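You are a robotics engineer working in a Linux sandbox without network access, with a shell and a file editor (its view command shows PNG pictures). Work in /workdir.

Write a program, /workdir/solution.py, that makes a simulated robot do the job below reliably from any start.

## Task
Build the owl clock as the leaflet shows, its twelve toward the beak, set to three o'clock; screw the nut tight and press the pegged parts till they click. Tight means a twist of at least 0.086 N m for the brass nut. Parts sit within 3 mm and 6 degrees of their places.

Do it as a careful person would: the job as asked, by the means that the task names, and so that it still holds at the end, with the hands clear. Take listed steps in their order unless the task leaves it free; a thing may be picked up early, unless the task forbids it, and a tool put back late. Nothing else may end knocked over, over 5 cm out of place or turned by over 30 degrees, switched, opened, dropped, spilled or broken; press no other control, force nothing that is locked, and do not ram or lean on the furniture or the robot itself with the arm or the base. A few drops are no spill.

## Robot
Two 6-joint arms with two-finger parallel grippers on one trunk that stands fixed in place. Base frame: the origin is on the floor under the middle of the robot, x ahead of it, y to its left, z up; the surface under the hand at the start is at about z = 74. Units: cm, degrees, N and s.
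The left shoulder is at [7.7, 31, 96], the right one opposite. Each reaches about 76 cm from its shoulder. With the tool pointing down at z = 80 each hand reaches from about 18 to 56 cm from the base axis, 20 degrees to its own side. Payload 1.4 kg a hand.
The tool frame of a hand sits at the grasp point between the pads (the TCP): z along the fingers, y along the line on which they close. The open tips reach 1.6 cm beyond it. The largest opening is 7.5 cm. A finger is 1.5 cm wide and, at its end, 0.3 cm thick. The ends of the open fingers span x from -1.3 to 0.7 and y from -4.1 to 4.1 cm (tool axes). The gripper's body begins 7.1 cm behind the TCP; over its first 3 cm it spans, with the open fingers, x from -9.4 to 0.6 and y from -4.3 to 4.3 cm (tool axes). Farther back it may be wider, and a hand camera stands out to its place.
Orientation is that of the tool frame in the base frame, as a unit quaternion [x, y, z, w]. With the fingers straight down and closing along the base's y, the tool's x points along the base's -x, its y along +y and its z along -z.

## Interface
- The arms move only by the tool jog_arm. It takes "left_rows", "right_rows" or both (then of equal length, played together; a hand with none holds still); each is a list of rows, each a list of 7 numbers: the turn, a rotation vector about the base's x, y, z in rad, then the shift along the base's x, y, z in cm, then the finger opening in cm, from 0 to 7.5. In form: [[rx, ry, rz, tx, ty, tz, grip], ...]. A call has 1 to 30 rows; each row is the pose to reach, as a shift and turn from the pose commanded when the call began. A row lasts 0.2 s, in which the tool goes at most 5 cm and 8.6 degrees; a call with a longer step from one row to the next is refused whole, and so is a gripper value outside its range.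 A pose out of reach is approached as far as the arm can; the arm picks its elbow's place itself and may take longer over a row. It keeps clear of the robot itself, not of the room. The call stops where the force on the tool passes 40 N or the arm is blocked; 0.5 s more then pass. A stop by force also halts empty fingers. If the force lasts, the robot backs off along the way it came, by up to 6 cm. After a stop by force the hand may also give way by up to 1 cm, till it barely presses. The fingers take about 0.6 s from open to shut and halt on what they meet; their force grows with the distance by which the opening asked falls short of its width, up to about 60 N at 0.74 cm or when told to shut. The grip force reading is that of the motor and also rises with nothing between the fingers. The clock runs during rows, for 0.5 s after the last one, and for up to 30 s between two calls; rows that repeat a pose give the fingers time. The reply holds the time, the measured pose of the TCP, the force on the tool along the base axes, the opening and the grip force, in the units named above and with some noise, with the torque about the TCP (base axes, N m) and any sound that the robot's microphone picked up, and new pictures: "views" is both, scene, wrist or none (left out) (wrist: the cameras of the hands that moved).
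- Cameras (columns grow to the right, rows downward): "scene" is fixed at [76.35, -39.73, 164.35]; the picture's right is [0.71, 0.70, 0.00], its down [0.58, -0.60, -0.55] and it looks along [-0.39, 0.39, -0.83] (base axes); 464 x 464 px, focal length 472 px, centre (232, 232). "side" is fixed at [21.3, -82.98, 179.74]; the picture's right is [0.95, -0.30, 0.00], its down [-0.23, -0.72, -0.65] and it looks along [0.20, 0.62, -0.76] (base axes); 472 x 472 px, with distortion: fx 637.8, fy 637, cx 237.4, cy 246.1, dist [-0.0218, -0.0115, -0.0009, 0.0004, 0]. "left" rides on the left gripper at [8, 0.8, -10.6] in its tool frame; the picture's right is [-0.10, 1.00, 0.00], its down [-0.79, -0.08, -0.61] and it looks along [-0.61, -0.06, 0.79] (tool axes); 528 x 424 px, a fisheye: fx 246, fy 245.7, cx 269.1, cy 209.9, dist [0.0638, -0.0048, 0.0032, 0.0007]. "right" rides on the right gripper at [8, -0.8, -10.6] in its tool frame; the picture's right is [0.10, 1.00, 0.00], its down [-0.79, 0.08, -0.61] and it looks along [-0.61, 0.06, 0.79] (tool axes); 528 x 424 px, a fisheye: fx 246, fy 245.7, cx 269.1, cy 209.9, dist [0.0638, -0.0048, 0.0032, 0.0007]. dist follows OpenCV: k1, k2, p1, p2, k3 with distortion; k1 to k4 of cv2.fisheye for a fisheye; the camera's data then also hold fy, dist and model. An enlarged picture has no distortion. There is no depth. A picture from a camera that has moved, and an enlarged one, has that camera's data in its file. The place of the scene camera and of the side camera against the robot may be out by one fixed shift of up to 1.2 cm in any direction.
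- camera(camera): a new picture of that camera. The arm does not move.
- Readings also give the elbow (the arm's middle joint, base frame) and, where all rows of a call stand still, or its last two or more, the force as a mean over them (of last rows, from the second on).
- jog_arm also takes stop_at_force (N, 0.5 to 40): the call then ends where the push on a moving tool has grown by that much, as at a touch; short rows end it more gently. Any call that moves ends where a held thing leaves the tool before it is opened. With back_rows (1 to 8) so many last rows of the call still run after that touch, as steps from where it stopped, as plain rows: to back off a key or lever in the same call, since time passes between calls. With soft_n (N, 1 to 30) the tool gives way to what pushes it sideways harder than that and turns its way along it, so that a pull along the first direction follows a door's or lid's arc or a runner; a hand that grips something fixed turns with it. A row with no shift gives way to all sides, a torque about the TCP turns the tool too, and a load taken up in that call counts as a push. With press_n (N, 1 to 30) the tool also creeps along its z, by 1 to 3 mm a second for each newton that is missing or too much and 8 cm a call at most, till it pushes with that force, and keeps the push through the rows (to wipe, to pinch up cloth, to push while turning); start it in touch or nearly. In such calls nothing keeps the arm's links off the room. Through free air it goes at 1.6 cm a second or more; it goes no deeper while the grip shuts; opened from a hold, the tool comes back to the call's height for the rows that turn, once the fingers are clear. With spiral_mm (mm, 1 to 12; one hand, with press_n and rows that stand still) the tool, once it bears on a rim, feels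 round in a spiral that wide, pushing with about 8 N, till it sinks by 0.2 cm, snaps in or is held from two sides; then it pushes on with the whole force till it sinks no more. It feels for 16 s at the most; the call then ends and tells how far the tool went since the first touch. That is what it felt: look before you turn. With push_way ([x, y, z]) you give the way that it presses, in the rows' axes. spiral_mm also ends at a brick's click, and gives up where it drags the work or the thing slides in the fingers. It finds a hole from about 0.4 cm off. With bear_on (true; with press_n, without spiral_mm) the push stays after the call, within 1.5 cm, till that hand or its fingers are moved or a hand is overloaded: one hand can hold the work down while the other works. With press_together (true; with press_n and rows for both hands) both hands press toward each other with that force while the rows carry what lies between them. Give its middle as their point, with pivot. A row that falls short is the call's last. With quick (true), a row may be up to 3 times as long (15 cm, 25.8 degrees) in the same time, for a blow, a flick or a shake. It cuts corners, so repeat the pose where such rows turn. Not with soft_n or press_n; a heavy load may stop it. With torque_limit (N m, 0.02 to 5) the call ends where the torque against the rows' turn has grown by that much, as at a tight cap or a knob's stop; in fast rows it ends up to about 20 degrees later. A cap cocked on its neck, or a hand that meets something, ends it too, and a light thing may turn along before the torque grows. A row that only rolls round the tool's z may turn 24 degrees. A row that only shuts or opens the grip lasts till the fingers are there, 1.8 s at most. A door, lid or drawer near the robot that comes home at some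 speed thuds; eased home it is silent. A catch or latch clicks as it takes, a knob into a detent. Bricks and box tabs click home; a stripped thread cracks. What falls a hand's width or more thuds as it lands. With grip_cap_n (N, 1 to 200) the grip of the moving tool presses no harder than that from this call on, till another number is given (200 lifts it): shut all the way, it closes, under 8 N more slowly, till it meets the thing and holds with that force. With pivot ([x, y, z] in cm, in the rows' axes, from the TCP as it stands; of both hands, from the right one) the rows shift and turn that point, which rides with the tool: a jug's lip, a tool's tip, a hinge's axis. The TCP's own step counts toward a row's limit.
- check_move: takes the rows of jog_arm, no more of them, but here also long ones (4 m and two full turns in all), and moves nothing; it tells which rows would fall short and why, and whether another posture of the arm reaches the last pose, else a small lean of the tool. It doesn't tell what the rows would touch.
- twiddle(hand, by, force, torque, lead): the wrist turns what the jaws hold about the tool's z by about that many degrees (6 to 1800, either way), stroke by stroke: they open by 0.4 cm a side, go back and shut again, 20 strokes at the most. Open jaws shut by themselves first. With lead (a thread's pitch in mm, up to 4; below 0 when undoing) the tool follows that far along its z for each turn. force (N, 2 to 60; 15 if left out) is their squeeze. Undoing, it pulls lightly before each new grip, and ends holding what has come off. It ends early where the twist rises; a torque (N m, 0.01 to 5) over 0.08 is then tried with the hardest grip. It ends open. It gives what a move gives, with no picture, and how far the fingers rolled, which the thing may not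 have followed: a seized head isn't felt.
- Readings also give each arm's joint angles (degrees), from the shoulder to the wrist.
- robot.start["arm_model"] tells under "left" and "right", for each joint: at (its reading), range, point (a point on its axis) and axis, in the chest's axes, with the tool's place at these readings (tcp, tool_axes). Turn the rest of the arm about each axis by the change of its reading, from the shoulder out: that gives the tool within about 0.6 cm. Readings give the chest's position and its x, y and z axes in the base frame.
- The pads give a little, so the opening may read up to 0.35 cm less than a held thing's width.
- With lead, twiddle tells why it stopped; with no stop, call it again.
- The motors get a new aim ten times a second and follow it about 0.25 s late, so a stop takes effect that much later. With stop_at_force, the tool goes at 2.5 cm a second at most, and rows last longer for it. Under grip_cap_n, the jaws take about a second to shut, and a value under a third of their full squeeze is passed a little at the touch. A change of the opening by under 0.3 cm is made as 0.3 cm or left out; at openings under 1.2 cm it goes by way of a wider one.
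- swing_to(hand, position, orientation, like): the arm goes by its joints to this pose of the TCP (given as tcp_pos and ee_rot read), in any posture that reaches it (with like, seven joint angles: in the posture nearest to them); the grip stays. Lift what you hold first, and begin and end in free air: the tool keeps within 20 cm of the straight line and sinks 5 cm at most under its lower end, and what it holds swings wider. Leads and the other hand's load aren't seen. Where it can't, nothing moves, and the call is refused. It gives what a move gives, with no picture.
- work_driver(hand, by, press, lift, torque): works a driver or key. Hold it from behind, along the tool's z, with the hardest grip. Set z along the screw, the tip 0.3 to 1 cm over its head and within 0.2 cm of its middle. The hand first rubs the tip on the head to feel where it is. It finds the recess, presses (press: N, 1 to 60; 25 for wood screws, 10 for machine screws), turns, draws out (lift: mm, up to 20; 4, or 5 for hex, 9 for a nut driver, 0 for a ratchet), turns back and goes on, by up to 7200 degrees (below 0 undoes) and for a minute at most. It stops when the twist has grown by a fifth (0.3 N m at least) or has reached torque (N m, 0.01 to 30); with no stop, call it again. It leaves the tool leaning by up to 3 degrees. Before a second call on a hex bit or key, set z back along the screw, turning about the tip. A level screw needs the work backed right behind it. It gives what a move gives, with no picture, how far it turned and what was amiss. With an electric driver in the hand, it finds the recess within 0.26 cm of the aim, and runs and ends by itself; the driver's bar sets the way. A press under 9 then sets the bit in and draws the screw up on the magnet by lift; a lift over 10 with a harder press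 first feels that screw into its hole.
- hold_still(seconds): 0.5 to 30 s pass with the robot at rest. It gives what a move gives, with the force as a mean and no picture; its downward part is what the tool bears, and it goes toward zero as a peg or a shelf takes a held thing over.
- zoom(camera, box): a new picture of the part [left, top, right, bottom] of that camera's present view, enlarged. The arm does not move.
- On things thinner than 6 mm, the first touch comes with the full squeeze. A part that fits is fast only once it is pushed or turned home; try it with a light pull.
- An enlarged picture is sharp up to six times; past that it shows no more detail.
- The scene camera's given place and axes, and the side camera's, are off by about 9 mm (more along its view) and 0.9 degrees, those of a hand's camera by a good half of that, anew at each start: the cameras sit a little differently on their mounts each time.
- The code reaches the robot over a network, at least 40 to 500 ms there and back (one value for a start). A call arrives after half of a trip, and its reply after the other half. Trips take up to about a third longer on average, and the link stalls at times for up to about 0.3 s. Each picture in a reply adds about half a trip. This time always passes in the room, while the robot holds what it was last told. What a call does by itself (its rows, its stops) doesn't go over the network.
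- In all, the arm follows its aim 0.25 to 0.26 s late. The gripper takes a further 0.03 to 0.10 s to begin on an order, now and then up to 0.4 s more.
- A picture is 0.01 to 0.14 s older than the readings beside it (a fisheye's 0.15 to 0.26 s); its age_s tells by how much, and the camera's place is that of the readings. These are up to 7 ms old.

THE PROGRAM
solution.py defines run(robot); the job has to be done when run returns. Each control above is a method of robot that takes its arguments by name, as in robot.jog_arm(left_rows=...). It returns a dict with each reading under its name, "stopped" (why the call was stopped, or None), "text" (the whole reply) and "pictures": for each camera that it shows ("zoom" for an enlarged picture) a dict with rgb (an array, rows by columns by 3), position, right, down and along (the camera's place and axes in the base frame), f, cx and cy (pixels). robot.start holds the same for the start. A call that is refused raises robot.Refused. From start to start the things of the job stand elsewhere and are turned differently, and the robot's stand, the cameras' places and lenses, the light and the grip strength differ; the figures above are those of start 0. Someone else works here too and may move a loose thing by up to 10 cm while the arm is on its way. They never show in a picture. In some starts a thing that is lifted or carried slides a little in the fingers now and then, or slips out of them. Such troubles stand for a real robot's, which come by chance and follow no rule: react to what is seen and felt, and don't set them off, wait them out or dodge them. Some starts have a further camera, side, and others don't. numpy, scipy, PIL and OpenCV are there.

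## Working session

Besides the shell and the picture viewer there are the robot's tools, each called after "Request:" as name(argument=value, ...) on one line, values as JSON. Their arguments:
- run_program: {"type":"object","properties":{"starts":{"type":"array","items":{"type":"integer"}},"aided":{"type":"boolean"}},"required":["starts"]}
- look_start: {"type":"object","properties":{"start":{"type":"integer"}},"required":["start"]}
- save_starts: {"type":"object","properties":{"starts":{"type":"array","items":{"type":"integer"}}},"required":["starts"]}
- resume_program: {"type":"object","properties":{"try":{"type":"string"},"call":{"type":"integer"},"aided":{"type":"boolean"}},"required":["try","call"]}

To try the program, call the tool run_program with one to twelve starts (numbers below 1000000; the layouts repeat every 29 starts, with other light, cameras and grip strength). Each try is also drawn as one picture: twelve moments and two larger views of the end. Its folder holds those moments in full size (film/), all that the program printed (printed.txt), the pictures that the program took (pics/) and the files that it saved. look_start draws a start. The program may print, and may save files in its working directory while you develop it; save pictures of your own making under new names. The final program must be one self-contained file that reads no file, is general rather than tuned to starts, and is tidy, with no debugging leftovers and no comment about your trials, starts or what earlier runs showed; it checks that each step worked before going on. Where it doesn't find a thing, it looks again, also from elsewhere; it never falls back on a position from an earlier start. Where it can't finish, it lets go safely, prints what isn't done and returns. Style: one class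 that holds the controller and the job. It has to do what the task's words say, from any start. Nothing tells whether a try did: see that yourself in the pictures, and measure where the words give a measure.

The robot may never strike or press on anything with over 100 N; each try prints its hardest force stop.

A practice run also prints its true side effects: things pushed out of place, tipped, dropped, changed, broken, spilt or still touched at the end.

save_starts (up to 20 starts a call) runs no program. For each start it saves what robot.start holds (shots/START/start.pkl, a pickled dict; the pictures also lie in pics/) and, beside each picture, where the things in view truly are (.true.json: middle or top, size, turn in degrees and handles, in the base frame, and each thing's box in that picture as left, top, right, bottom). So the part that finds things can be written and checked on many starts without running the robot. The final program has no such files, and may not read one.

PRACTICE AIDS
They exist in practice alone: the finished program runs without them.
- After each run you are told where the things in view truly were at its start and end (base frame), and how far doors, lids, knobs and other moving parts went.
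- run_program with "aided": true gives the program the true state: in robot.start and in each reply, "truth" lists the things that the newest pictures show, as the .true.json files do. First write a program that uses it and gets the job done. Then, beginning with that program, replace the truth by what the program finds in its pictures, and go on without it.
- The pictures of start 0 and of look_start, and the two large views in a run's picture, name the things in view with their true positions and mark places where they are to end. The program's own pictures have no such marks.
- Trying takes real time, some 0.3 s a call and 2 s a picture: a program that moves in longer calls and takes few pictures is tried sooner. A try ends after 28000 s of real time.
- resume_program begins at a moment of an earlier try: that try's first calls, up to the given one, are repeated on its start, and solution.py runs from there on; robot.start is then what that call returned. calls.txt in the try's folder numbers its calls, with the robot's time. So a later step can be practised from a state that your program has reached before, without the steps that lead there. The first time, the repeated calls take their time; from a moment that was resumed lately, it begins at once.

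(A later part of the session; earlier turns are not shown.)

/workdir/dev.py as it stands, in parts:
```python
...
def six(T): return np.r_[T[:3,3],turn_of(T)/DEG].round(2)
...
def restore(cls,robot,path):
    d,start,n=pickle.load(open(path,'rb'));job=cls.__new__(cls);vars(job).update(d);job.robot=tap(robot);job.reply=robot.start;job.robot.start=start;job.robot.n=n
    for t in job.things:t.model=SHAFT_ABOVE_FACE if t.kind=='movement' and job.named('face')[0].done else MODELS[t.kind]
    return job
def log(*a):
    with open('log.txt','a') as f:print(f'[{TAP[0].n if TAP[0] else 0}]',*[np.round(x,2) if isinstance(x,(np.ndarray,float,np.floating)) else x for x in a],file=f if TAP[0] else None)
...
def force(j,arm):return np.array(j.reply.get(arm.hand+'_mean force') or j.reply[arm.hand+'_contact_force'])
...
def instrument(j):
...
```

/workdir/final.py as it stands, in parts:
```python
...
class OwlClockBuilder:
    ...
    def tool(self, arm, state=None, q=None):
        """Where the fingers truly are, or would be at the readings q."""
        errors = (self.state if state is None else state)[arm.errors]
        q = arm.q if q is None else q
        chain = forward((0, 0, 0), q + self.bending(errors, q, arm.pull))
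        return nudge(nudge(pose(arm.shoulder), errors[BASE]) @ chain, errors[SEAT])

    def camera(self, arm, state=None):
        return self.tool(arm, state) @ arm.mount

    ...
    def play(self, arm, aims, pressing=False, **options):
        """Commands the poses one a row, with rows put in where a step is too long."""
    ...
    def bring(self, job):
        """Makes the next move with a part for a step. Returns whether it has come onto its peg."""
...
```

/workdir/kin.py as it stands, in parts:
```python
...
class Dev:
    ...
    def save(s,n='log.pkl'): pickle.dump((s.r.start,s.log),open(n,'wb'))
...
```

Request:
run_program(starts=[48,4,46,47,49,50,45,73], aided=true)

```text
start 48: the program ran to its end; ended at 1723 s after 871 calls; force stops 0; side effects: none; picture: runs/049_start48/film.png
truly, at the start (base frame, cm): owl board middle [52.8, 16.4, 75.4], turned -4.0 degrees; clock face middle [60.4, 49.2, 74.7], turned 72.0 degrees; eye disc middle [72.5, 14.9, 74.4], turned 1.0 degrees; eye disc middle [40.5, -20.2, 74.4], turned -66.0 degrees; clock movement middle [39.8, 38.3, 76.6], turned -93.0 degrees; brass nut middle [46.3, 36.7, 74.4], turned 13.0 degrees; hour hand middle [43.2, 49.4, 74.4], turned -99.0 degrees; minute hand middle [75.1, 46.7, 74.4], turned -15.0 degrees; centre cap middle [46.2, 56.3, 74.5], turned 85.0 degrees; owl wing middle [65.1, -17.4, 74.4], turned 168.0 degrees; owl pupil middle [72.7, -4.9, 74.7], turned 98.0 degrees; owl foot middle [54.6, -15.9, 74.5], turned 29.0 degrees; owl wing middle [62.1, -6.0, 74.4], turned 115.0 degrees; owl pupil middle [39.4, -7.7, 74.7], turned -6.0 degrees; owl foot middle [56.7, -28.8, 74.5], turned 134.0 degrees; owl beak middle [45.0, -5.8, 74.6], turned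 116.0 degrees
truly, at the end (base frame, cm): owl board middle [48.5, 17.5, 75.4], turned -30.0 degrees; clock face middle [46.5, 14.1, 77.5], turned -29.0 degrees; eye disc middle [49.2, 25.8, 75.7], turned -29.0 degrees; eye disc middle [55.4, 22.3, 75.7], turned -9.0 degrees; clock movement middle [46.9, 14.7, 77.8], turned -30.0 degrees; brass nut middle [46.6, 14.1, 77.6], turned -142.0 degrees; hour hand middle [47.7, 13.4, 78.5], turned -30.0 degrees; minute hand middle [47.6, 15.9, 79.4], turned -30.0 degrees; centre cap middle [46.6, 14.1, 80.4], turned 55.0 degrees; owl wing middle [38.9, 18.4, 75.7], turned -30.0 degrees; owl pupil middle [49.2, 25.9, 76.8], turned -159.0 degrees; owl foot middle [45.3, 5.1, 75.7], turned -30.0 degrees; owl wing middle [54.1, 9.6, 75.6], turned -30.0 degrees; owl pupil middle [55.4, 22.3, 76.8], turned 26.0 degrees; owl foot middle [39.4, 8.4, 75.7], turned -31.0 degrees; owl beak middle [50.4, 20.8, 75.8], turned -30.0 degrees
[869] The owl clock is built.
[871] END {'wing': [[1.2, 0.0], [1.2, 0.0]], 'foot': [[1.2, 0.0], [1.2, -1.0]], 'beak': [[1.2, 0.0]], 'eye': [[1.2, 1.0], [1.2, 21.0]], 'pupil': [[2.1, -129.0], [2.1, 56.0]], 'movement': [[1.2, 0.0]], 'face': [[2.8, 1.0]], 'nut': [[3.2, -112.0]], 'hour': [[4.1, -90.0]], 'minute': [[5.0, 0.0]], 'cap': [[5.8, 85.0]]}

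start 4: the program ran to its end; ended at 1686 s after 897 calls; force stops 0; side effects: none; picture: runs/049_start4/film.png
truly, at the start (base frame, cm): owl board middle [57.4, 9.4, 75.4], turned 1.0 degrees; clock face middle [57.7, 41.2, 74.7], turned -102.0 degrees; eye disc middle [58.2, -37.5, 74.4], turned 53.0 degrees; eye disc middle [41.3, -15.4, 74.4], turned 40.0 degrees; clock movement middle [39.5, 60.3, 76.6], turned -166.0 degrees; brass nut middle [45.3, 37.1, 74.4], turned -137.0 degrees; hour hand middle [39.2, 40.3, 74.4], turned 57.0 degrees; minute hand middle [54.6, 27.4, 74.4], turned -81.0 degrees; centre cap middle [42.2, 23.6, 74.5], turned -87.0 degrees; owl wing middle [67.9, -27.7, 74.4], turned 27.0 degrees; owl pupil middle [61.4, -13.6, 74.7], turned 146.0 degrees; owl foot middle [39.2, -30.9, 74.5], turned 99.0 degrees; owl wing middle [52.5, -12.5, 74.4], turned 107.0 degrees; owl pupil middle [41.7, -25.6, 74.7], turned 70.0 degrees; owl foot middle [55.6, -29.7, 74.5], turned 67.0 degrees; owl beak middle [33.2, -29.8, 74.6], turned -30.0 degrees
truly, at the end (base frame, cm): owl board middle [53.4, 8.8, 75.4], turned -21.0 degrees; clock face middle [51.9, 5.2, 77.5], turned -20.0 degrees; eye disc middle [52.8, 17.1, 75.7], turned -176.0 degrees; eye disc middle [59.5, 14.5, 75.7], turned 79.0 degrees; clock movement middle [52.2, 5.7, 77.8], turned -21.0 degrees; brass nut middle [51.9, 5.1, 77.6], turned -125.0 degrees; hour hand middle [53.2, 4.6, 78.5], turned -21.0 degrees; minute hand middle [52.7, 7.0, 79.4], turned -21.0 degrees; centre cap middle [51.9, 5.1, 80.4], turned -138.0 degrees; owl wing middle [43.7, 8.2, 75.7], turned -22.0 degrees; owl pupil middle [52.8, 17.1, 76.8], turned 82.0 degrees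; owl foot middle [52.0, -4.0, 75.7], turned -22.0 degrees; owl wing middle [60.1, 1.8, 75.7], turned -21.0 degrees; owl pupil middle [59.5, 14.5, 76.8], turned 119.0 degrees; owl foot middle [45.7, -1.5, 75.7], turned -22.0 degrees; owl beak middle [54.8, 12.3, 75.8], turned -21.0 degrees
[144] Setback: the wing is not where it was.
[159] Setback: the wing has not kept up with the fingertips.
[895] The owl clock is built.
[897] END {'wing': [[1.2, -1.0], [1.2, 0.0]], 'foot': [[1.2, -1.0], [1.2, -1.0]], 'beak': [[1.2, 0.0]], 'eye': [[1.2, -155.0], [1.2, 100.0]], 'pupil': [[2.1, 103.0], [2.1, 140.0]], 'movement': [[1.2, 0.0]], 'face': [[2.8, 1.0]], 'nut': [[3.2, -104.0]], 'hour': [[4.1, -90.0]], 'minute': [[5.0, 0.0]], 'cap': [[5.8, -117.0]]}

start 46: the program ran to its end; ended at 1618 s after 838 calls; force stops 0; side effects: none; picture: runs/049_start46/film.png
truly, at the start (base frame, cm): owl board middle [46.4, 11.7, 75.4], turned -91.0 degrees; clock face middle [46.3, 38.4, 74.7], turned -40.0 degrees; eye disc middle [44.9, -6.9, 74.4], turned -174.0 degrees; eye disc middle [34.2, -26.6, 74.4], turned -69.0 degrees; clock movement middle [29.3, 29.3, 76.6], turned 97.0 degrees; brass nut middle [30.5, 52.3, 74.4], turned 57.0 degrees; hour hand middle [31.8, 46.7, 74.4], turned -90.0 degrees; minute hand middle [27.7, 37.7, 74.4], turned 150.0 degrees; centre cap middle [53.8, 51.2, 74.5], turned -87.0 degrees; owl wing middle [52.4, -14.3, 74.4], turned -92.0 degrees; owl pupil middle [47.5, -38.9, 74.7], turned 170.0 degrees; owl foot middle [27.6, 14.1, 74.5], turned -61.0 degrees; owl wing middle [38.0, -14.8, 74.4], turned 82.0 degrees; owl pupil middle [27.1, -0.1, 74.7], turned 171.0 degrees; owl foot middle [32.9, -5.6, 74.5], turned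 158.0 degrees; owl beak middle [45.1, -28.9, 74.6], turned 123.0 degrees
truly, at the end (base frame, cm): owl board middle [46.5, 11.6, 75.4], turned -91.0 degrees; clock face middle [42.6, 11.7, 77.5], turned -91.0 degrees; eye disc middle [54.0, 7.9, 75.7], turned -160.0 degrees; eye disc middle [54.2, 15.1, 75.7], turned -20.0 degrees; clock movement middle [43.3, 11.7, 77.8], turned -91.0 degrees; brass nut middle [42.6, 11.7, 77.6], turned 87.0 degrees; hour hand middle [42.6, 10.4, 78.5], turned -91.0 degrees; minute hand middle [44.7, 11.7, 79.4], turned -91.0 degrees; centre cap middle [42.6, 11.7, 80.4], turned 164.0 degrees; owl wing middle [42.3, 2.9, 75.7], turned -91.0 degrees; owl pupil middle [54.1, 15.1, 76.8], turned 4.0 degrees; owl foot middle [34.2, 15.3, 75.7], turned -91.0 degrees; owl wing middle [42.6, 20.5, 75.7], turned -91.0 degrees; owl pupil middle [54.0, 7.9, 76.8], turned -144.0 degrees; owl foot middle [34.1, 8.5, 75.7], turned -92.0 degrees; owl beak middle [50.4, 11.6, 75.8], turned -91.0 degrees
[140] Setback: the wing has left the fingers.
[482] Setback: the movement has left the fingers.
[497] Setback: the fingers have missed the movement.
[499] Setback: the movement is not where it was.
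[517] Setback: the fingers have missed the movement.
[519] Setback: the movement is not where it was.
[836] The owl clock is built.
[838] END {'wing': [[1.2, 0.0], [1.2, 0.0]], 'foot': [[1.2, 0.0], [1.2, -1.0]], 'beak': [[1.2, 0.0]], 'eye': [[1.2, -69.0], [1.2, 71.0]], 'pupil': [[2.1, 95.0], [2.1, -53.0]], 'movement': [[1.2, 0.0]], 'face': [[2.8, 0.0]], 'nut': [[3.2, 178.0]], 'hour': [[4.1, -90.0]], 'minute': [[5.0, 0.0]], 'cap': [[5.8, -105.0]]}

start 47: the program ran to its end; ended at 1436 s after 776 calls; force stops 0; side effects: none; picture: runs/049_start47/film.png
truly, at the start (base frame, cm): owl board middle [41.8, 17.7, 75.4], turned -88.0 degrees; clock face middle [47.4, 44.3, 74.7], turned 4.0 degrees; eye disc middle [63.4, -0.3, 74.4], turned 76.0 degrees; eye disc middle [64.3, -14.5, 74.4], turned -152.0 degrees; clock movement middle [29.7, 59.7, 76.6], turned -8.0 degrees; brass nut middle [60.7, 44.1, 74.4], turned -114.0 degrees; hour hand middle [36.4, 46.5, 74.4], turned -172.0 degrees; minute hand middle [37.5, 35.0, 74.4], turned 89.0 degrees; centre cap middle [50.6, 56.6, 74.5], turned 12.0 degrees; owl wing middle [48.9, -2.4, 74.4], turned -89.0 degrees; owl pupil middle [42.3, -10.6, 74.7], turned 6.0 degrees; owl foot middle [44.2, -26.9, 74.5], turned 113.0 degrees; owl wing middle [30.4, -13.9, 74.4], turned -170.0 degrees; owl pupil middle [63.9, 17.2, 74.7], turned 67.0 degrees; owl foot middle [55.6, -11.2, 74.5], turned 172.0 degrees; owl beak middle [49.7, -8.0, 74.6], turned 24.0 degrees
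truly, at the end (base frame, cm): owl board middle [42.2, 17.6, 75.4], turned -87.0 degrees; clock face middle [38.3, 17.4, 77.5], turned -87.0 degrees; eye disc middle [49.5, 21.6, 75.7], turned 128.0 degrees; eye disc middle [49.9, 14.4, 75.7], turned 57.0 degrees; clock movement middle [38.9, 17.5, 77.8], turned -87.0 degrees; brass nut middle [38.2, 17.4, 77.6], turned -118.0 degrees; hour hand middle [38.3, 16.1, 78.5], turned -88.0 degrees; minute hand middle [40.3, 17.6, 79.4], turned -87.0 degrees; centre cap middle [38.2, 17.4, 80.4], turned -6.0 degrees; owl wing middle [37.7, 26.2, 75.7], turned -87.0 degrees; owl pupil middle [49.9, 14.4, 76.8], turned -36.0 degrees; owl foot middle [30.0, 13.6, 75.7], turned -88.0 degrees; owl wing middle [38.6, 8.7, 75.7], turned -87.0 degrees; owl pupil middle [49.5, 21.6, 76.8], turned -16.0 degrees; owl foot middle [29.6, 20.4, 75.7], turned -87.0 degrees; owl beak middle [46.0, 17.8, 75.8], turned -87.0 degrees
[154] Setback: the foot is not where it was.
[774] The owl clock is built.
[776] END {'wing': [[1.2, 0.0], [1.2, 0.0]], 'foot': [[1.2, -1.0], [1.2, 0.0]], 'beak': [[1.2, 0.0]], 'eye': [[1.2, -145.0], [1.2, 144.0]], 'pupil': [[2.1, 51.0], [2.1, 71.0]], 'movement': [[1.2, 0.0]], 'face': [[2.8, 0.0]], 'nut': [[3.2, -31.0]], 'hour': [[4.1, -91.0]], 'minute': [[5.0, 0.0]], 'cap': [[5.8, 81.0]]}

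start 49: the program ran to its end; ended at 1716 s after 902 calls; force stops 0; side effects: none; picture: runs/049_start49/film.png
truly, at the start (base frame, cm): owl board middle [43.8, 18.9, 75.4], turned -89.0 degrees; clock face middle [53.9, 41.2, 74.7], turned -116.0 degrees; eye disc middle [53.9, -15.2, 74.4], turned -72.0 degrees; eye disc middle [44.7, -8.1, 74.4], turned -118.0 degrees; clock movement middle [35.3, 36.6, 76.6], turned 33.0 degrees; brass nut middle [54.1, 69.7, 74.4], turned -129.0 degrees; hour hand middle [44.9, 64.3, 74.4], turned -132.0 degrees; minute hand middle [33.9, 46.1, 74.4], turned 33.0 degrees; centre cap middle [33.0, 66.9, 74.5], turned -19.0 degrees; owl wing middle [61.9, 3.5, 74.4], turned 178.0 degrees; owl pupil middle [31.0, -10.9, 74.7], turned 154.0 degrees; owl foot middle [30.5, -5.4, 74.5], turned -77.0 degrees; owl wing middle [49.0, -28.5, 74.4], turned -99.0 degrees; owl pupil middle [33.7, 0.6, 74.7], turned -80.0 degrees; owl foot middle [64.1, -8.5, 74.5], turned 27.0 degrees; owl beak middle [44.1, -17.2, 74.6], turned 21.0 degrees
truly, at the end (base frame, cm): owl board middle [44.3, 18.8, 75.4], turned -89.0 degrees; clock face middle [40.4, 18.9, 77.5], turned -89.0 degrees; eye disc middle [51.8, 22.5, 75.7], turned -161.0 degrees; eye disc middle [51.9, 15.3, 75.7], turned -72.0 degrees; clock movement middle [41.1, 18.8, 77.8], turned -90.0 degrees; brass nut middle [40.4, 18.8, 77.6], turned 161.0 degrees; hour hand middle [40.4, 17.4, 78.5], turned -89.0 degrees; minute hand middle [42.5, 18.8, 79.4], turned -89.0 degrees; centre cap middle [40.4, 18.8, 80.3], turned -140.0 degrees; owl wing middle [40.2, 27.6, 75.7], turned -89.0 degrees; owl pupil middle [51.9, 15.3, 76.8], turned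 19.0 degrees; owl foot middle [32.0, 15.3, 75.7], turned -89.0 degrees; owl wing middle [40.4, 10.0, 75.7], turned -89.0 degrees; owl pupil middle [51.8, 22.5, 76.8], turned -168.0 degrees; owl foot middle [31.9, 22.1, 75.7], turned -90.0 degrees; owl beak middle [48.2, 18.9, 75.8], turned -89.0 degrees
[296] Setback: the eye has slid in the fingers.
[799] Setback: the cap has slid in the fingers.
[835] Setback: the cap has slid in the fingers.
[862] Setback: the cap has slid in the fingers.
[900] The owl clock is built.
[902] END {'wing': [[1.2, 0.0], [1.2, 0.0]], 'foot': [[1.2, 0.0], [1.2, -1.0]], 'beak': [[1.2, 0.0]], 'eye': [[1.2, -72.0], [1.2, 17.0]], 'pupil': [[2.1, 108.0], [2.1, -79.0]], 'movement': [[1.2, -1.0]], 'face': [[2.8, 0.0]], 'nut': [[3.2, -110.0]], 'hour': [[4.1, -90.0]], 'minute': [[5.0, 0.0]], 'cap': [[5.8, -51.0]]}

start 50: the program ran to its end; ended at 1829 s after 903 calls; force stops 0; side effects: none; picture: runs/049_start50/film.png
truly, at the start (base frame, cm): owl board middle [55.8, 9.9, 75.4], turned -91.0 degrees; clock face middle [47.8, 33.8, 74.7], turned 41.0 degrees; eye disc middle [56.6, -23.9, 74.4], turned 92.0 degrees; eye disc middle [35.9, -31.7, 74.4], turned -171.0 degrees; clock movement middle [67.9, 40.3, 76.6], turned 115.0 degrees; brass nut middle [32.7, 16.4, 74.4], turned -115.0 degrees; hour hand middle [33.7, 27.0, 74.4], turned 18.0 degrees; minute hand middle [37.9, 54.2, 74.4], turned -92.0 degrees; centre cap middle [60.9, 30.4, 74.5], turned -68.0 degrees; owl wing middle [68.5, -12.4, 74.4], turned -87.0 degrees; owl pupil middle [49.1, -35.7, 74.7], turned -135.0 degrees; owl foot middle [33.0, -5.5, 74.5], turned 168.0 degrees; owl wing middle [69.8, -25.1, 74.4], turned -4.0 degrees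; owl pupil middle [35.6, 0.8, 74.7], turned -141.0 degrees; owl foot middle [46.0, -29.4, 74.5], turned -88.0 degrees; owl beak middle [48.5, -13.8, 74.6], turned -1.0 degrees
truly, at the end (base frame, cm): owl board middle [55.6, 9.9, 75.4], turned -91.0 degrees; clock face middle [51.7, 9.9, 77.5], turned -91.0 degrees; eye disc middle [63.2, 13.3, 75.7], turned 80.0 degrees; eye disc middle [63.1, 6.1, 75.7], turned -125.0 degrees; clock movement middle [52.4, 10.0, 77.8], turned -91.0 degrees; brass nut middle [51.7, 10.0, 77.6], turned -77.0 degrees; hour hand middle [51.7, 8.6, 78.5], turned -91.0 degrees; minute hand middle [53.8, 9.9, 79.4], turned -91.0 degrees; centre cap middle [51.7, 10.0, 80.4], turned -71.0 degrees; owl wing middle [51.4, 1.2, 75.7], turned -91.0 degrees; owl pupil middle [63.3, 13.3, 76.8], turned -106.0 degrees; owl foot middle [43.2, 6.8, 75.7], turned -91.0 degrees; owl wing middle [51.8, 18.8, 75.7], turned -91.0 degrees; owl pupil middle [63.1, 6.1, 76.8], turned -171.0 degrees; owl foot middle [43.3, 13.6, 75.7], turned -91.0 degrees; owl beak middle [59.5, 9.8, 75.8], turned -91.0 degrees
[419] Setback: the eye has not gone onto its peg.
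[901] The owl clock is built.
[903] END {'wing': [[1.2, 0.0], [1.2, 0.0]], 'foot': [[1.2, 0.0], [1.2, 0.0]], 'beak': [[1.2, 0.0]], 'eye': [[1.2, 171.0], [1.2, -34.0]], 'pupil': [[2.1, -15.0], [2.1, -80.0]], 'movement': [[1.2, 0.0]], 'face': [[2.8, 0.0]], 'nut': [[3.2, 14.0]], 'hour': [[4.1, -90.0]], 'minute': [[5.0, 0.0]], 'cap': [[5.8, 20.0]]}

start 45: the program ran to its end; ended at 1903 s after 862 calls; force stops 0; side effects: none; picture: runs/049_start45/film.png
truly, at the start (base frame, cm): owl board middle [42.8, -1.0, 75.4], turned -94.0 degrees; clock face middle [56.6, 22.7, 74.7], turned -97.0 degrees; eye disc middle [48.7, -25.6, 74.4], turned 173.0 degrees; eye disc middle [30.1, -41.5, 74.4], turned -44.0 degrees; clock movement middle [37.0, 28.6, 76.6], turned 12.0 degrees; brass nut middle [30.4, 34.4, 74.4], turned -108.0 degrees; hour hand middle [55.6, 46.7, 74.4], turned 94.0 degrees; minute hand middle [37.2, 35.9, 74.4], turned -85.0 degrees; centre cap middle [45.3, 19.3, 74.5], turned 117.0 degrees; owl wing middle [60.8, -23.2, 74.4], turned -9.0 degrees; owl pupil middle [29.6, -28.9, 74.7], turned 143.0 degrees; owl foot middle [46.1, -33.3, 74.5], turned 37.0 degrees; owl wing middle [73.1, -21.9, 74.4], turned 84.0 degrees; owl pupil middle [36.0, -24.2, 74.7], turned -46.0 degrees; owl foot middle [51.2, -18.8, 74.5], turned 35.0 degrees; owl beak middle [29.7, -17.7, 74.6], turned -92.0 degrees
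truly, at the end (base frame, cm): owl board middle [40.6, 0.3, 75.4], turned -81.0 degrees; clock face middle [36.7, -0.2, 77.5], turned -82.0 degrees; eye disc middle [47.5, 5.0, 75.7], turned -148.0 degrees; eye disc middle [48.6, -2.1, 75.7], turned -173.0 degrees; clock movement middle [37.3, -0.1, 77.8], turned -81.0 degrees; brass nut middle [36.6, -0.3, 77.6], turned -77.0 degrees; hour hand middle [36.8, -1.6, 78.5], turned -82.0 degrees; minute hand middle [38.7, 0.1, 79.4], turned -81.0 degrees; centre cap middle [36.6, -0.3, 80.4], turned 107.0 degrees; owl wing middle [37.9, -9.0, 75.7], turned -81.0 degrees; owl pupil middle [48.6, -2.1, 76.8], turned 15.0 degrees; owl foot middle [27.8, 1.9, 75.7], turned -82.0 degrees; owl wing middle [35.2, 8.4, 75.7], turned -82.0 degrees; owl pupil middle [47.5, 5.0, 76.8], turned -6.0 degrees; owl foot middle [28.8, -4.9, 75.7], turned -82.0 degrees; owl beak middle [44.3, 0.9, 75.8], turned -82.0 degrees
[185] Setback: the foot is not where it was.
[426] Setback: the fingers have missed the movement.
[428] Setback: the movement lies a little elsewhere.
[514] Setback: the movement does not find its peg.
[590] Setback: the face is not where it was.
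[860] The owl clock is built.
[862] END {'wing': [[1.2, 0.0], [1.2, -1.0]], 'foot': [[1.2, -1.0], [1.2, -1.0]], 'beak': [[1.2, -1.0]], 'eye': [[1.2, -67.0], [1.2, -92.0]], 'pupil': [[2.1, 96.0], [2.1, 75.0]], 'movement': [[1.2, 0.0]], 'face': [[2.8, -1.0]], 'nut': [[3.2, 4.0]], 'hour': [[4.1, -91.0]], 'minute': [[5.0, 0.0]], 'cap': [[5.8, -172.0]]}

start 73: the program ran to its end; ended at 1455 s after 755 calls; force stops 0; side effects: none; picture: runs/049_start73/film.png
truly, at the start (base frame, cm): owl board middle [39.0, 10.0, 75.4], turned -90.0 degrees; clock face middle [50.0, 55.0, 74.7], turned -172.0 degrees; eye disc middle [24.9, -20.5, 74.4], turned 58.0 degrees; eye disc middle [42.8, -26.9, 74.4], turned 51.0 degrees; clock movement middle [25.6, 30.4, 76.6], turned 18.0 degrees; brass nut middle [24.0, 51.8, 74.4], turned -171.0 degrees; hour hand middle [32.4, 51.2, 74.4], turned 97.0 degrees; minute hand middle [45.6, 31.7, 74.4], turned -148.0 degrees; centre cap middle [60.1, 40.8, 74.5], turned -106.0 degrees; owl wing middle [48.6, -13.8, 74.4], turned -131.0 degrees; owl pupil middle [40.4, -5.3, 74.7], turned -14.0 degrees; owl foot middle [30.6, -5.8, 74.5], turned -127.0 degrees; owl wing middle [34.0, -20.8, 74.4], turned 3.0 degrees; owl pupil middle [61.4, -21.0, 74.7], turned -167.0 degrees; owl foot middle [35.9, -35.0, 74.5], turned 144.0 degrees; owl beak middle [24.0, -34.1, 74.6], turned 31.0 degrees
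truly, at the end (base frame, cm): owl board middle [39.1, 9.9, 75.4], turned -90.0 degrees; clock face middle [35.2, 9.8, 77.5], turned -90.0 degrees; eye disc middle [46.7, 6.3, 75.7], turned 44.0 degrees; eye disc middle [46.7, 13.5, 75.7], turned -66.0 degrees; clock movement middle [35.9, 9.9, 77.8], turned -90.0 degrees; brass nut middle [35.2, 9.9, 77.6], turned 156.0 degrees; hour hand middle [35.2, 8.5, 78.5], turned -90.0 degrees; minute hand middle [37.3, 9.9, 79.4], turned -90.0 degrees; centre cap middle [35.2, 9.9, 80.4], turned 164.0 degrees; owl wing middle [35.0, 18.7, 75.7], turned -90.0 degrees; owl pupil middle [46.7, 6.3, 76.8], turned -150.0 degrees; owl foot middle [26.7, 6.4, 75.7], turned -90.0 degrees; owl wing middle [35.1, 1.1, 75.7], turned -90.0 degrees; owl pupil middle [46.7, 13.5, 76.8], turned 92.0 degrees; owl foot middle [26.7, 13.2, 75.7], turned -90.0 degrees; owl beak middle [43.0, 9.9, 75.8], turned -90.0 degrees
[386] Setback: the pupil has gone from under the hand.
[753] The owl clock is built.
[755] END {'wing': [[1.2, 0.0], [1.2, 0.0]], 'foot': [[1.2, 0.0], [1.2, 0.0]], 'beak': [[1.2, 0.0]], 'eye': [[1.2, 134.0], [1.2, 24.0]], 'pupil': [[2.1, -60.0], [2.1, -178.0]], 'movement': [[1.2, 0.0]], 'face': [[2.8, 0.0]], 'nut': [[3.2, -114.0]], 'hour': [[4.1, -90.0]], 'minute': [[5.0, 0.0]], 'cap': [[5.8, -106.0]]}
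```

```bash
cd /workdir && awk -F'[][]' '$2>=76 && $2<=215' runs/049_start45/log.txt | cut -c1-230
```

```text
[77] SURVEY board:0.9/0 pupil:0.8/0 beak:0.8/0 pupil:0.8/0 eye:0.8/0 foot:0.8/0 eye:0.8/0 foot:0.8/-0 wing:0.7/0 wing:0.7/-0 nut:0.8/0 minute:0.7/1 movement:0.8/-0 cap:0.8/0 hour:0.7/-0 face:0.8/-14
[77] CHECKPOINT survey
[77] working cost 3.48
[77] plan wing right 39.0 5.58 [ 60.23 -22.14  -9.41] [ 54. -28. -40.]
[85] gripping at [ 0.14  0.04 -0.08  0.2   0.17  0.09]
[87] gap 3.43 3.53 -0.45
[89] lifted [-0.01  0.55  0.05  0.2  -0.03  0.29] [-0.    0.58  0.04  0.43  0.2   0.27] [(0.15, 22)]
[96] plan wing right 8.0 0.09 [ 53.99 -27.95 -40.08] False
[102] gripping at [ 0.13  0.1   0.12 -0.35 -0.17 -0.09]
[104] gap 3.46 3.53 -0.07
[106] lifted [ 0.    0.04  0.14 -0.16 -0.27 -0.1 ] [ 0.    0.06  0.11 -0.09 -0.27 -0.15] [(0.29, 40)]
[113] dip wing 0 0 [ 0.05 -0.02] 0 0.75
[115] push 5 [ 0.  -0.3  8.7] 76.86
[116] push 9 [-2.7 -1.6 13. ] 76.78
[117]     jog_arm None | heard: snap
[117] push 13 [ 0.1  0.  17.5] 76.63
[122] seat wing 0.49 [ 0.02 -0.03  0.05 -0.05 -0.17  0.09] 0.06 [([8.81, 0.65, 1.2, 0.0], 0)]
[125] seat wing 0.52 [ 0.01 -0.03 -0.06  0.06 -0.22  0.1 ] 0.06 [([8.81, 0.65, 1.2, 0.0], 0)]
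[125] DONE 0 wing [([8.81, 0.65, 1.2, 0.0], 0)]
[125] CHECKPOINT step0
[125] plan wing right 45.0 6.39 [ 71.58 -21.61  84.45] [ 48.  14. 180.]
[131] gripping at [ 0.06 -0.02  0.06 -0.2  -0.01  0.08]
[133] gap 3.46 3.53 -0.02
[135] lifted [-0.    0.07  0.09  0.1   0.12  0.17] [-0.    0.03  0.08 -0.11  0.14  0.13] [(0.82, 115)]
[145] blob [48.66 14.97] 32.7 True wing 0.89 False [74.] [  48.12   14.45   74.81    1.23  -11.13 -179.21]
[145] plan wing left 8.0 0.09 [  48.12   14.46 -179.19] False
[153] gripping at [-0.11 -0.04 -0.03 -0.01  0.23  0.23]
[155] gap 3.46 3.53 0.12
[157] lifted [ 0.02 -0.1  -0.09  0.46 -0.25  0.94] [ 0.02 -0.09 -0.1   0.54 -0.34  0.98] [(0.31, 43)]
[159]   board sought None [-0.08 -1.7   0.    0.    0.   10.19]
[159]   surprise board 11137.21 0.93 283 [-0.29 -2.39 -0.06  0.03  0.03 12.66]
[168] dip wing 0 1 [ 0.04 -0.02] 0 0.73
[170] push 5 [-1.5  1.1  9.1] 77.14
[171] push 9 [-1.3  0.7 12.2] 77.1
[172] push 13 [ 0.2 -1.1 18.3] 77.0
[173]     jog_arm None | heard: snap
[173] push 17 [ 0.8  0.3 21.5] 76.88
[178] seat wing 0.48 [-0.03 -0.03  0.05 -0.11  0.22 -0.22] 0.03 [([8.82, 0.78, 1.2, 1.0], 0), ([-8.76, 0.63, 1.2, 0.0], 0)]
[181] seat wing 0.92 [-0.02  0.03 -0.    0.16 -0.23 -0.07] 0.03 [([8.82, 0.78, 1.2, 1.0], 0), ([-8.76, 0.63, 1.2, 0.0], 0)]
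[181] DONE 1 wing [([8.82, 0.78, 1.2, 1.0], 0), ([-8.76, 0.63, 1.2, 0.0], 0)]
[181] CHECKPOINT step1
[181] plan foot right 0.0 3.1 [ 50.25 -18.24  35.13] [ 50. -18. 120.]
[185] PRINT Setback: the foot is not where it was.
[188] blob [ 51.93 -11.16] 12.7 True foot 1.0 True [74.] [ 51.76 -10.79  73.96  -0.08  -0.23  28.57]
[188] plan foot right 8.0 3.16 [ 51.74 -10.8   28.58] [ 52. -10. -80.]
[193] gripping at [ 0.03 -0.01  0.12  0.16 -0.08 -0.07]
[195] gap 2.81 2.88 0.04
[197] lifted [-0.06 -0.01  0.13 -0.04  0.04  0.04] [-0.05 -0.02  0.12 -0.2  -0.05  0.04] [(0.96, 85)]
[204] plan foot right 8.0 0.09 [ 52.09 -10.2  -80.34] False
[212] gripping at [-0.04 -0.    0.14  0.07  0.08 -0.26]
[214] gap 2.81 2.88 0.05
```

```bash
cd /workdir && awk -F'[][]' '$2>=770 && $2<=902' runs/049_start49/log.txt | cut -c1-200; grep "true up" runs/049*/log.txt | cut -c1-150
```

```text
[770] dip cap 5 1 [-0.17 -0.05] 0 0.08
[776] dip cap 6 1 [-0.06 -0.04] 0 0.09
[782] dip cap 7 1 [0.01 0.07] 0 0.08
[789] dip cap 8 2 [-0.23  0.05] 0 0.08
[796] dip cap 9 2 [0.17 0.03] 0 0.1
[799] PRINT Setback: the cap has slid in the fingers.
[810] blob [46.   31.88] 1.7 True cap 1.0 True [74.] [46.12 31.88 73.85 -0.06  0.19 -0.  ]
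[810] plan cap left 8.0 1.59 [46.03 31.88 -0.  ] False
[816] gripping at [ 0.09  0.01  0.05 -0.02  0.11 -0.13]
[818] gap 1.18 1.29 -0.0
[820] lifted [-0.   -0.    0.05  0.04 -0.04 -0.15] [-0.02 -0.    0.08  0.26 -0.44 -0.15] [(0.89, 33)]
[832] dip cap 0 4 [-0.   -0.03] 0 0.01
[835] SLID cap [-0.26 -0.01  0.31 -0.19  6.71  0.02] 0.78 0.9
[835] PRINT Setback: the cap has slid in the fingers.
[845] blob [46.42 32.02] 1.7 True cap 1.0 True [74.] [46.56 32.   73.88 -0.16  0.16 -0.  ]
[845] plan cap left 8.0 1.59 [46.49 32.   -0.  ] False
[852] gripping at [ 0.03  0.13 -0.07 -0.02  0.03 -0.35]
[854] gap 1.22 1.29 -0.04
[856] lifted [ 0.04 -0.    0.02 -0.03 -0.17 -0.34] [ 0.03  0.    0.05  0.04 -0.61 -0.34] [(0.87, 34)]
[862] SLID cap [-0.27 -0.01  0.29 -0.12  6.71  0.02] 0.82 0.95
[862] PRINT Setback: the cap has slid in the fingers.
[872] blob [46.37 31.88] 1.7 True cap 1.0 True [74.] [46.48 31.88 73.89 -0.09  0.14 -0.  ]
[872] plan cap left 8.0 1.59 [46.41 31.87 -0.  ] False
[877] gripping at [ 0.07  0.02 -0.06  0.13 -0.06  0.03]
[879] gap 1.22 1.29 -0.01
[881] lifted [ 0.02  0.01 -0.06  0.07  0.13  0.04] [-0.01 -0.   -0.02  0.73 -0.87  0.04] [(0.88, 35)]
[884]   surprise hour 293.95 0.58 22 [-0.26 -0.28  0.05  0.04  0.   -6.9 ]
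[889] dip cap 0 1 [0.03 0.02] 0 0.45
[891] push 5 [0.  0.  8.6] 81.64
[892] push 9 [ 2.1 -0.7 13. ] 81.57
[893] push 13 [ 0.9 -0.7 17.4] 81.52
[894] push 17 [ 0.1  0.8 20.6] 81.46
[895]     jog_arm None | heard: snap
[895] push 21 [-1.6  0.6 24.2] 81.28
[900] seat cap 0.95 [-0.02  0.01  0.08  0.01  0.01  0.  ] -0.06 [([-0.07, 0.05, 5.8, -51.0], 0)]
[900] DONE 14 cap [([-0.07, 0.05, 5.8, -51.0], 0)]
[900] CHECKPOINT step14
[900] PRINT The owl clock is built.
[902] PRINT END {'wing': [[1.2, 0.0], [1.2, 0.0]], 'foot': [[1.2, 0.0], [1.2, -1.0]], 'beak': [[1.2, 0.0]], 'eye': [[1.2, -72.0], [1.2, 17.0]], 'pupil': [[2.1, 108.0], [2.1, -79.0]], 'movement': [[1.2
runs/049_start4/log.txt:[734] true up 6.92 (0.94, 220) [([-0.02, 0.09, 2.8, -6.0], 0)]
runs/049_start4/log.txt:[736] true up 0.26 (0.94, 220) [([-0.02, 0.09, 2.8, 1.0], 1)]
runs/049_start4/log.txt:[814] true up -0.05 (0.18, 19) [([-0.06, -0.04, 4.2, -90.0], 1)]
runs/049_start4/log.txt:[855] true up -0.07 (0.9, 77) [([-0.01, -0.15, 5.2, 0.0], 0)]
runs/049_start45/log.txt:[792] true up 0.47 (0.29, 25) [([-0.08, 0.02, 4.2, -91.0], 1)]
runs/049_start45/log.txt:[826] true up -0.21 (0.95, 56) [([-0.0, -0.14, 5.0, 0.0], 1)]
runs/049_start46/log.txt:[754] true up -0.03 (0.16, 16) [([-0.01, 0.07, 4.2, -90.0], 1)]
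runs/049_start46/log.txt:[799] true up -0.05 (0.91, 60) [([-0.07, -0.02, 5.0, 0.0], 1)]
runs/049_start47/log.txt:[700] true up 0.32 (0.28, 23) [([-0.09, 0.0, 4.3, -91.0], 1)]
runs/049_start47/log.txt:[729] true up -0.35 (0.87, 81) [([-0.09, -0.02, 5.1, 0.0], 0)]
runs/049_start48/log.txt:[780] true up -0.22 (0.16, 20) [([0.06, 0.05, 4.2, -90.0], 1)]
runs/049_start48/log.txt:[829] true up -0.16 (0.97, 78) [([0.02, -0.06, 5.0, 0.0], 1)]
runs/049_start49/log.txt:[673] true up -0.28 (0.09, 7) [([-0.05, 0.03, 4.2, -90.0], 1)]
runs/049_start49/log.txt:[711] true up -0.12 (0.87, 77) [([-0.03, -0.02, 5.0, 0.0], 1)]
runs/049_start50/log.txt:[824] true up -0.7 (0.26, 23) [([-0.01, 0.07, 4.2, -90.0], 1)]
runs/049_start50/log.txt:[854] true up -0.1 (0.98, 80) [([0.03, -0.02, 5.0, 0.0], 1)]
runs/049_start73/log.txt:[672] true up -0.46 (0.29, 30) [([0.02, 0.05, 4.2, -90.0], 0)]
runs/049_start73/log.txt:[700] true up 0.08 (0.99, 78) [([0.0, -0.02, 5.0, 0.0], 1)]
```

```bash
cd /workdir && ls dev*.py; cat devjam.py | head -30; sed -n 120,160p runs/049_start45/calls.txt | tr '\n' ';'; grep -n "face" runs/049_start45/log.txt | head -8 | cut -c1-200;  grep -n "face\|foot" runs/047_start16/log.txt | head -28 | cut -c1-200
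```

```text
dev.py
devdrop.py
devfall.py
devflip.py
devjam.py
devsol.py
import sys
sys.path.insert(0,'/workdir')
import dev
from dev import *
def run(robot):
    j=OwlClockBuilder(tap(robot));instrument(j);j.survey();j.prepare_board()
    seed=int(abs(robot.start['left_tcp_pos'][0]*1000+robot.start['right_tcp_pos'][1]*100));rng=np.random.default_rng(seed)
    C=OwlClockBuilder;thread_on,turn_held,check_seat,stroke,drive_home=C.thread_on,C.turn_held,C.check_seat,C.stroke,C.drive_home
    S=dict(movement=rng.choice([-1,1])*2.6,face=rng.choice([-1,1])*6.5,hour=rng.choice([-1,1])*8,minute=rng.choice([-1,1])*8)
    F=dict(tight=False,twist=rng.random()<.5,skip={'hour','minute'});log('MODE',S,F)
    def t(j,arm,job,turn):
        thread_on(j,arm,job,turn+S.pop(job.kind,0)*DEG)
    def th(j,arm,angle,force,speed):
        if force==6 and not F['twist']:return 0
        return turn_held(j,arm,angle,force,speed)
    def cs(j,arm,job):
        r=check_seat(j,arm,job)
        if r and job.kind=='face' and not F['tight']:r.turn=0.
        return r
    def st(j,job,strokes):
        r=stroke(j,job,strokes);F['tight']|=r;return r
    def dh(j,arm,job):
        if job.kind in F['skip']:
            F['skip'].discard(job.kind);j.slide_down(arm,job);return
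        drive_home(j,arm,job)
    C.thread_on,C.turn_held,C.check_seat,C.stroke,C.drive_home=t,th,cs,st,dh
    for n in (9,10,11,12,13):
        job=j.steps[n]
        try:j.install(job)
        except RuntimeError as e:
120 257.3 s jog_arm;121 257.6 s camera;122 258.4 s zoom;123 261.5 s jog_arm;124 261.9 s camera;125 262.6 s zoom;126 268.4 s jog_arm;127 268.9 s zoom;128 272.7 s jog_arm;129 273.1 s zoom;130 275.6 s jog_arm;131 277.9 s jog_arm;132 279.8 s jog_arm;133 280.2 s zoom;134 282.3 s jog_arm;135 282.7 s zoom;136 288.6 s jog_arm;137 288.9 s zoom;138 293.2 s jog_arm;139 295.5 s jog_arm;140 297.6 s jog_arm;141 299.9 s jog_arm;142 300.2 s zoom;143 304.9 s jog_arm;144 305.3 s camera;145 306.7 s zoom;146 314.6 s jog_arm;147 315.6 s swing_to;148 322.6 s jog_arm;149 322.9 s zoom;150 326.5 s jog_arm;151 326.9 s zoom;152 330.7 s jog_arm;153 333.0 s jog_arm;154 334.9 s jog_arm;155 335.3 s zoom;156 337.5 s jog_arm;157 337.9 s zoom;158 343.4 s jog_arm;159 343.8 s camera;160 345.9 s zoom;18:[75] blob [56.05 22.8 ] 141.6 False face 0.96 True [74.] [ 55.82  22.96  74.08   0.24  -0.09 -95.07]
19:[77] SURVEY board:0.9/0 pupil:0.8/0 beak:0.8/0 pupil:0.8/0 eye:0.8/0 foot:0.8/0 eye:0.8/0 foot:0.8/-0 wing:0.7/0 wing:0.7/-0 nut:0.8/0 minute:0.7/1 movement:0.8/-0 cap:0.8/0 hour:0.7/-0 face:0.8/-1
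199:[588] plan face left 8.0 0.09 [ 55.95  22.96 -82.7 ] False
200:[590] PRINT Setback: the face is not where it was.
201:[593] blob [46.47 29.9 ] 95.7 True face 0.99 True [74.] [ 44.97  30.01  74.05   0.24  -0.22 -86.88]
202:[593] plan face left 8.0 0.09 [ 44.98  30.01 -86.87] False
206:[611] dip face 0 0 [-0.14 -0.07] 0 0.57
209:[616] on peg? face (0.9, 129) 0.11 3.52 2.85
6:[34] blob [ 45.3  -32.93] 13.9 False foot 1.0 True [74.] [ 44.97 -32.65  74.03   0.01  -0.04  37.43]
8:[36] blob [ 50.24 -18.25] 14.1 False foot 1.0 True [74.] [ 50.   -18.02  74.    -0.11  -0.12  35.49]
17:[74] blob [55.92 22.72] 140.0 False face 0.97 True [74.] [ 55.72  23.02  74.05  -0.01  -0.07 -48.6 ]
19:[76] SURVEY board:0.9/0 pupil:0.9/0 beak:0.9/0 pupil:0.9/0 eye:0.9/0 foot:0.9/0 eye:0.8/0 foot:0.9/0 wing:0.8/1 wing:0.7/-0 nut:0.8/0 minute:0.8/0 movement:0.9/-1 cap:0.9/0 hour:0.8/-0 face:0.9/-48
80:[235] plan foot right 0.0 3.11 [ 50.21 -18.24  35.04] [ 50. -18. -60.]
81:[242] PRINT Setback: the foot has gone from under the hand.
82:[245] blob [ 55.66 -22.  ] 12.6 True foot 1.0 True [74.] [ 55.45 -21.62  73.96  -0.    -0.17  29.08]
83:[245] plan foot right 8.0 3.17 [ 45.08 -32.83  36.98] [  46.  -32. -100.]
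87:[262] plan foot right 8.0 0.1 [ 46.06 -32.13 -99.63] False
91:[281] dip foot 0 1 [-0.04  0.03] 0 0.72
95:[289] seat foot 1.0 [ 0.03 -0.01  0.02 -0.26 -0.15 -0.41] 0.06 [([3.4, -8.08, 1.2, 0.0], 0)]
96:[289] DONE 2 foot [([3.4, -8.08, 1.2, 0.0], 0)]
98:[289] plan foot right 16.0 4.09 [ 55.44 -21.59  29.1 ] [32. 16. 40.]
102:[306] plan foot left 8.0 0.15 [32.09 16.21 40.37] False
106:[329] dip foot 0 2 [-0.12 -0.03] 0 -0.01
107:[333] dip foot 1 0 [-0.   -0.01] 0 0.49
111:[341] seat foot 1.0 [-0.03  0.    0.04 -0.29  0.05  0.27] 0.06 [([3.4, -8.08, 1.2, 0.0], 0), ([-3.4, -8.1, 1.2, 0.0], 0)]
112:[341] DONE 3 foot [([3.4, -8.08, 1.2, 0.0], 0), ([-3.4, -8.1, 1.2, 0.0], 0)]
194:[530] plan face left 8.0 0.09 [ 55.87  22.96 -48.68] False
195:[532] PRINT Setback: the face is not where it was.
196:[535] blob [48.37 29.04] 122.5 True face 0.94 True [74.] [  48.     28.99   74.03    0.17   -0.09 -100.2 ]
197:[535] plan face left 8.0 0.09 [  48.     29.   -100.18] False
201:[552] dip face 0 0 [-0.08  0.03] 0 0.88
208:[564] SLID face [-0.08  0.1   0.04  4.59  0.71  0.06] 0.36 0.98
209:[565] on peg? face (0.91, 112) 0.24 2.19 2.85
210:[565] PRINT Setback: the face has not gone onto its peg.
211:[567] SLID face [ 0.03 -0.04 -0.1  -3.   -0.44 -0.35] 0.0 0.98
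213:[577] blob [36.56 19.95] 131.2 True face 0.97 True [74.] [ 36.25  20.1   74.01  -0.23  -0.02 160.83]
```

```bash
cd /workdir && sed -n 140,290p src/d_controller.py
```

```text
            places = np.array([forward(arm.shoulder, q + change)[:3, 3] for change in PROBES])
            slope = (places[1:] - places[0]).T / TINY
            miss = reply[arm.hand + '_tcp_pos'] - places[0]
            self.note_joints(arm, q + slope.T @ np.linalg.solve(slope @ slope.T + 100 * np.eye(3), miss))
            arm.gap = reply[arm.hand + '_finger_gap']
        return reply

    # -------------------------------------------------------------- moving

    @staticmethod
    def check_hold(arm):
        if arm.holds and arm.gap < arm.holds.width - .35:
            raise InterruptedError(f'the {arm.holds.kind} has left the fingers')

    def play(self, arm, aims, pressing=False, **options):
        """Commands the poses one a row, with rows put in where a step is too long."""
        rows = []
        for before, aim in zip([arm.aim] + aims, aims):
            step = step_between(before, aim)
            count = int(max(np.linalg.norm(step[:3]) / 4.8, np.linalg.norm(step[3:]) / (8.3 * DEG))) + 1
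            rows += [nudge(before, step * k / count) for k in range(1, count + 1)]
        for first in range(0, len(rows), 30):
            batch = rows[first:first + 30]
            numbers = [[*turn_of(aim @ inverse(arm.aim)), *(aim - arm.aim)[:3, 3], arm.grip] for aim in batch]
            reply = self.robot.jog_arm(**{arm.hand + '_rows': np.array(numbers).tolist()}, **options)
            arm.aim = batch[-1]
            self.note(reply)
            short_row = re.search(r'out of reach.*?row (\d+)', reply['text'])
            self.cut_short = bool(reply['stopped']) or 'out of reach' in reply['text']
            if self.cut_short:
                still_pressing = pressing and short_row and not reply['stopped']
                arm.aim = batch[int(short_row[1]) - 1] if still_pressing else forward(arm.shoulder, arm.q)
                arm.anchored = False
                break
        self.check_hold(arm)
        if reply['stopped'] and not pressing:
            self.knocks += 'force' in reply['stopped']
            raise (RuntimeError if self.knocks > 2 else InterruptedError)('the hand was stopped on its way')

    def anchor(self, arm):
        """After a call that ended early, makes the commanded pose known again by commanding the present one."""
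        if arm.anchored:
            return
        here = forward(arm.shoulder, arm.q)
        try:
            reply = self.robot.swing_to(hand=arm.hand, position=here[:3, 3].tolist(),
                                        orientation=Rotation.from_matrix(here[:3, :3]).as_quat().tolist(),
                                        like=list(self.reply[arm.hand + '_joint angles']))
        except self.robot.Refused:
            return
        arm.aim, arm.anchored = here, not reply['stopped']
        self.note(reply)

    def glide(self, arm, path, speed=3.5):
        """Follows a path of joint angles smoothly, each motor leading by its joint's friction."""
        path = np.array(path)
        path += np.outer(np.maximum(0, LEAST_ELBOW - path[:, 2]), [0, -.5, 1, -.5, 0, 0])
        path = np.array([arm.q, *np.clip(path, arm.limits[0] + 2.5 * DEG, arm.limits[1] - 2.5 * DEG)])
        places = np.array([forward(arm.shoulder, q)[:3, 3] for q in path])
        lengths = np.maximum(np.linalg.norm(np.diff(places, axis=0), axis=1),
                             np.linalg.norm(np.diff(path, axis=0), axis=1) / (2.5 * DEG))
        marks = np.r_[0, np.cumsum(lengths + 1e-6)]
        left, pace, ticks = 0., .3, []
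        while left < marks[-1]:
            ticks.append(marks[-1] - left)
            left += min(pace, speed, 1.2 + np.sqrt(1.2 * (marks[-1] - left)))
            pace *= 1.6
        lead = backward(arm.shoulder, arm.aim)[0] - arm.q
        rest, aims = arm.q, []
        for tick in ticks[::-1]:
            q = np.array([np.interp(tick, marks, column) for column in path.T])
            moving = np.abs(q - rest) > .08 * DEG
            lead = np.where(moving, np.where(q > rest, *arm.friction), lead + rest - q)
            rest = np.where(moving, q, rest)
            aims.append(forward(arm.shoulder, q + lead))
            lead = lead + q - rest
        self.play(arm, aims + aims[-1:])

    def line(self, arm, start, end):
        """Joint angles along the straight line between two true poses."""
        step = step_between(start, end)
        count = int(max(np.linalg.norm(step[:3]) / 2, np.linalg.norm(step[3:]) / (8 * DEG))) + 1
        return [self.joints_for(arm, nudge(start, step * k / count)) for k in range(1, count + 1)]

    def set_grip(self, arm, opening, **options):
        arm.grip = float(np.clip(opening, 0, 7.5))
        self.play(arm, [arm.aim], **options)

    # -------------------------------------------------------------- where the things are

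    def add_thing(self, kind, place, on=None):
        """Gives a thing six slots in the filter: x, y and yaw, and a rise and two tilts that are mostly nil."""
        thing = Record(kind=kind, model=MODELS[kind], slots=len(self.state) + np.arange(6), on=None, z=TABLE,
                       tilted=False, strayed=self.lost_at is not None, done=False,
                       taken=None, in_hand=None, slid=False, width=0.)
        self.state = np.r_[self.state, np.zeros(6)]
        self.spread = np.pad(self.spread, (0, 6))
        self.things.append(thing)
        self.put(thing, place, on)
        return thing

    def put(self, thing, place, on=None, spread=1.):
        """Takes the thing to lie level at this place, known to spread cm, on the table or on a thing."""
        local = place if on is None else inverse(self.place(on)) @ place
        thing.on, thing.z, thing.tilted = on, local[2, 3], False
        self.state[thing.slots] = local[0, 3], local[1, 3], yaw_of(local), 0, 0, 0
        self.spread[thing.slots] = self.spread[:, thing.slots] = 0
        self.loosen(thing, spread)

    def loosen(self, thing, spread):
        turn = 1e-3 if thing.kind in ROUND else spread / (8 if thing.kind == 'board' else 3)
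        self.spread[thing.slots, thing.slots] += np.r_[spread, spread, turn, TILT_SPREAD * thing.tilted] ** 2

    def tilt(self, thing, place):
        """Takes the thing to lie tilted as this pose is, at a height that is known only roughly."""
        local = place if thing.on is None else inverse(self.place(thing.on)) @ place
        tilts = unit(np.cross([0, 0, 1], local[:3, 2])) * np.arccos(min(1, local[2, 2]))
        self.state[thing.slots[[2, 4, 5]]] = yaw_of(pose(turn=-tilts) @ local), *tilts[:2]
        thing.tilted = True
        self.loosen(thing, 0)

    def place(self, thing, state=None):
        for arm in self.arms:
            if arm.holds is thing:
                return self.tool(arm, state=state) @ thing.in_hand
        x, y, yaw, rise, *tilts = (self.state if state is None else state)[thing.slots]
        local = pose((x, y, thing.z + rise), (*tilts, 0)) @ flat(yaw=yaw)
        return local if thing.on is None else self.place(thing.on, state) @ local

    def snap(self, arm, points=None):
        """A picture by the hand's camera, enlarged on the world points if some are given."""
        if points is None:
            picture = self.listen(self.robot.camera(camera=arm.hand))['pictures'][arm.hand]
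        else:
            lens = self.robot.start['pictures'][arm.hand]
            size = np.array(lens['rgb'].shape[1::-1])
            pixels = np.clip(project(lens, apply(inverse(self.camera(arm)), points)), 0, size)
            half = np.clip(np.ptp(pixels, axis=0).max() / 2, 64, 150)
            middle = np.clip((pixels.max(0) + pixels.min(0)) / 2, half + 1, size - half - 1)
            corners = [int(v) for v in np.r_[middle - half, middle + half]]
            picture = self.listen(self.robot.zoom(camera=arm.hand, box=corners))['pictures']['zoom']
        self.note_joints(arm, backward(arm.shoulder, self.camera_reading(picture) @ inverse(arm.given_mount))[0])
        return dict(picture, smooth=cv2.GaussianBlur(picture['rgb'].astype('f4'), (0, 0), .7))

    def bounds(self, thing, margin):
        """World points round a thing, that far outside it."""
        ring = stack(circle(margin, 8), 0)
        return apply(self.place(thing), (corners_of(thing.model)[:, None] + ring).reshape(-1, 3))

    @staticmethod
    def hand_screens(arm):
```

```bash
cd /workdir && cat > solution.py <<'E'
import sys
sys.path.insert(0,'/workdir')
import dev
from dev import *
def run(robot):
    j=restore(OwlClockBuilder,robot,'/workdir/runs/049_start45/step0.pkl');instrument(j)
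    C=OwlClockBuilder;play=C.play;last={}
    def watch(j,arm,aims,pressing=False,**o):
        chunks=[aims] if len(aims)<14 else [aims[k:k+5] for k in range(0,len(aims),5)]
        for c in chunks:
            play(j,arm,c,pressing,**o)
            r=j.robot._r.camera(camera='scene');T={}
            for t in r['truth']:T.setdefault(t['name'],[]).append(np.r_[t['centre'],t['yaw']])
            ch=[(k,[x.round(1).tolist() for x in v]) for k,v in T.items() if k not in last or len(v)!=len(last[k]) or np.abs(np.array(v)-last[k])[:,:2].max()>.15]
            last.update(T)
            log('   at',arm.hand,six(j.tool(arm))[:3],'cam',j.camera(arm)[:3,3],'F',force(j,arm),ch if len(ch)<6 else '')
            Image.fromarray(r['pictures']['scene']['rgb']).save(f'sc{j.robot.n:04d}.png')
    C.play=watch
    j.bring(j.steps[1])
E
```

```text
(no output)
```

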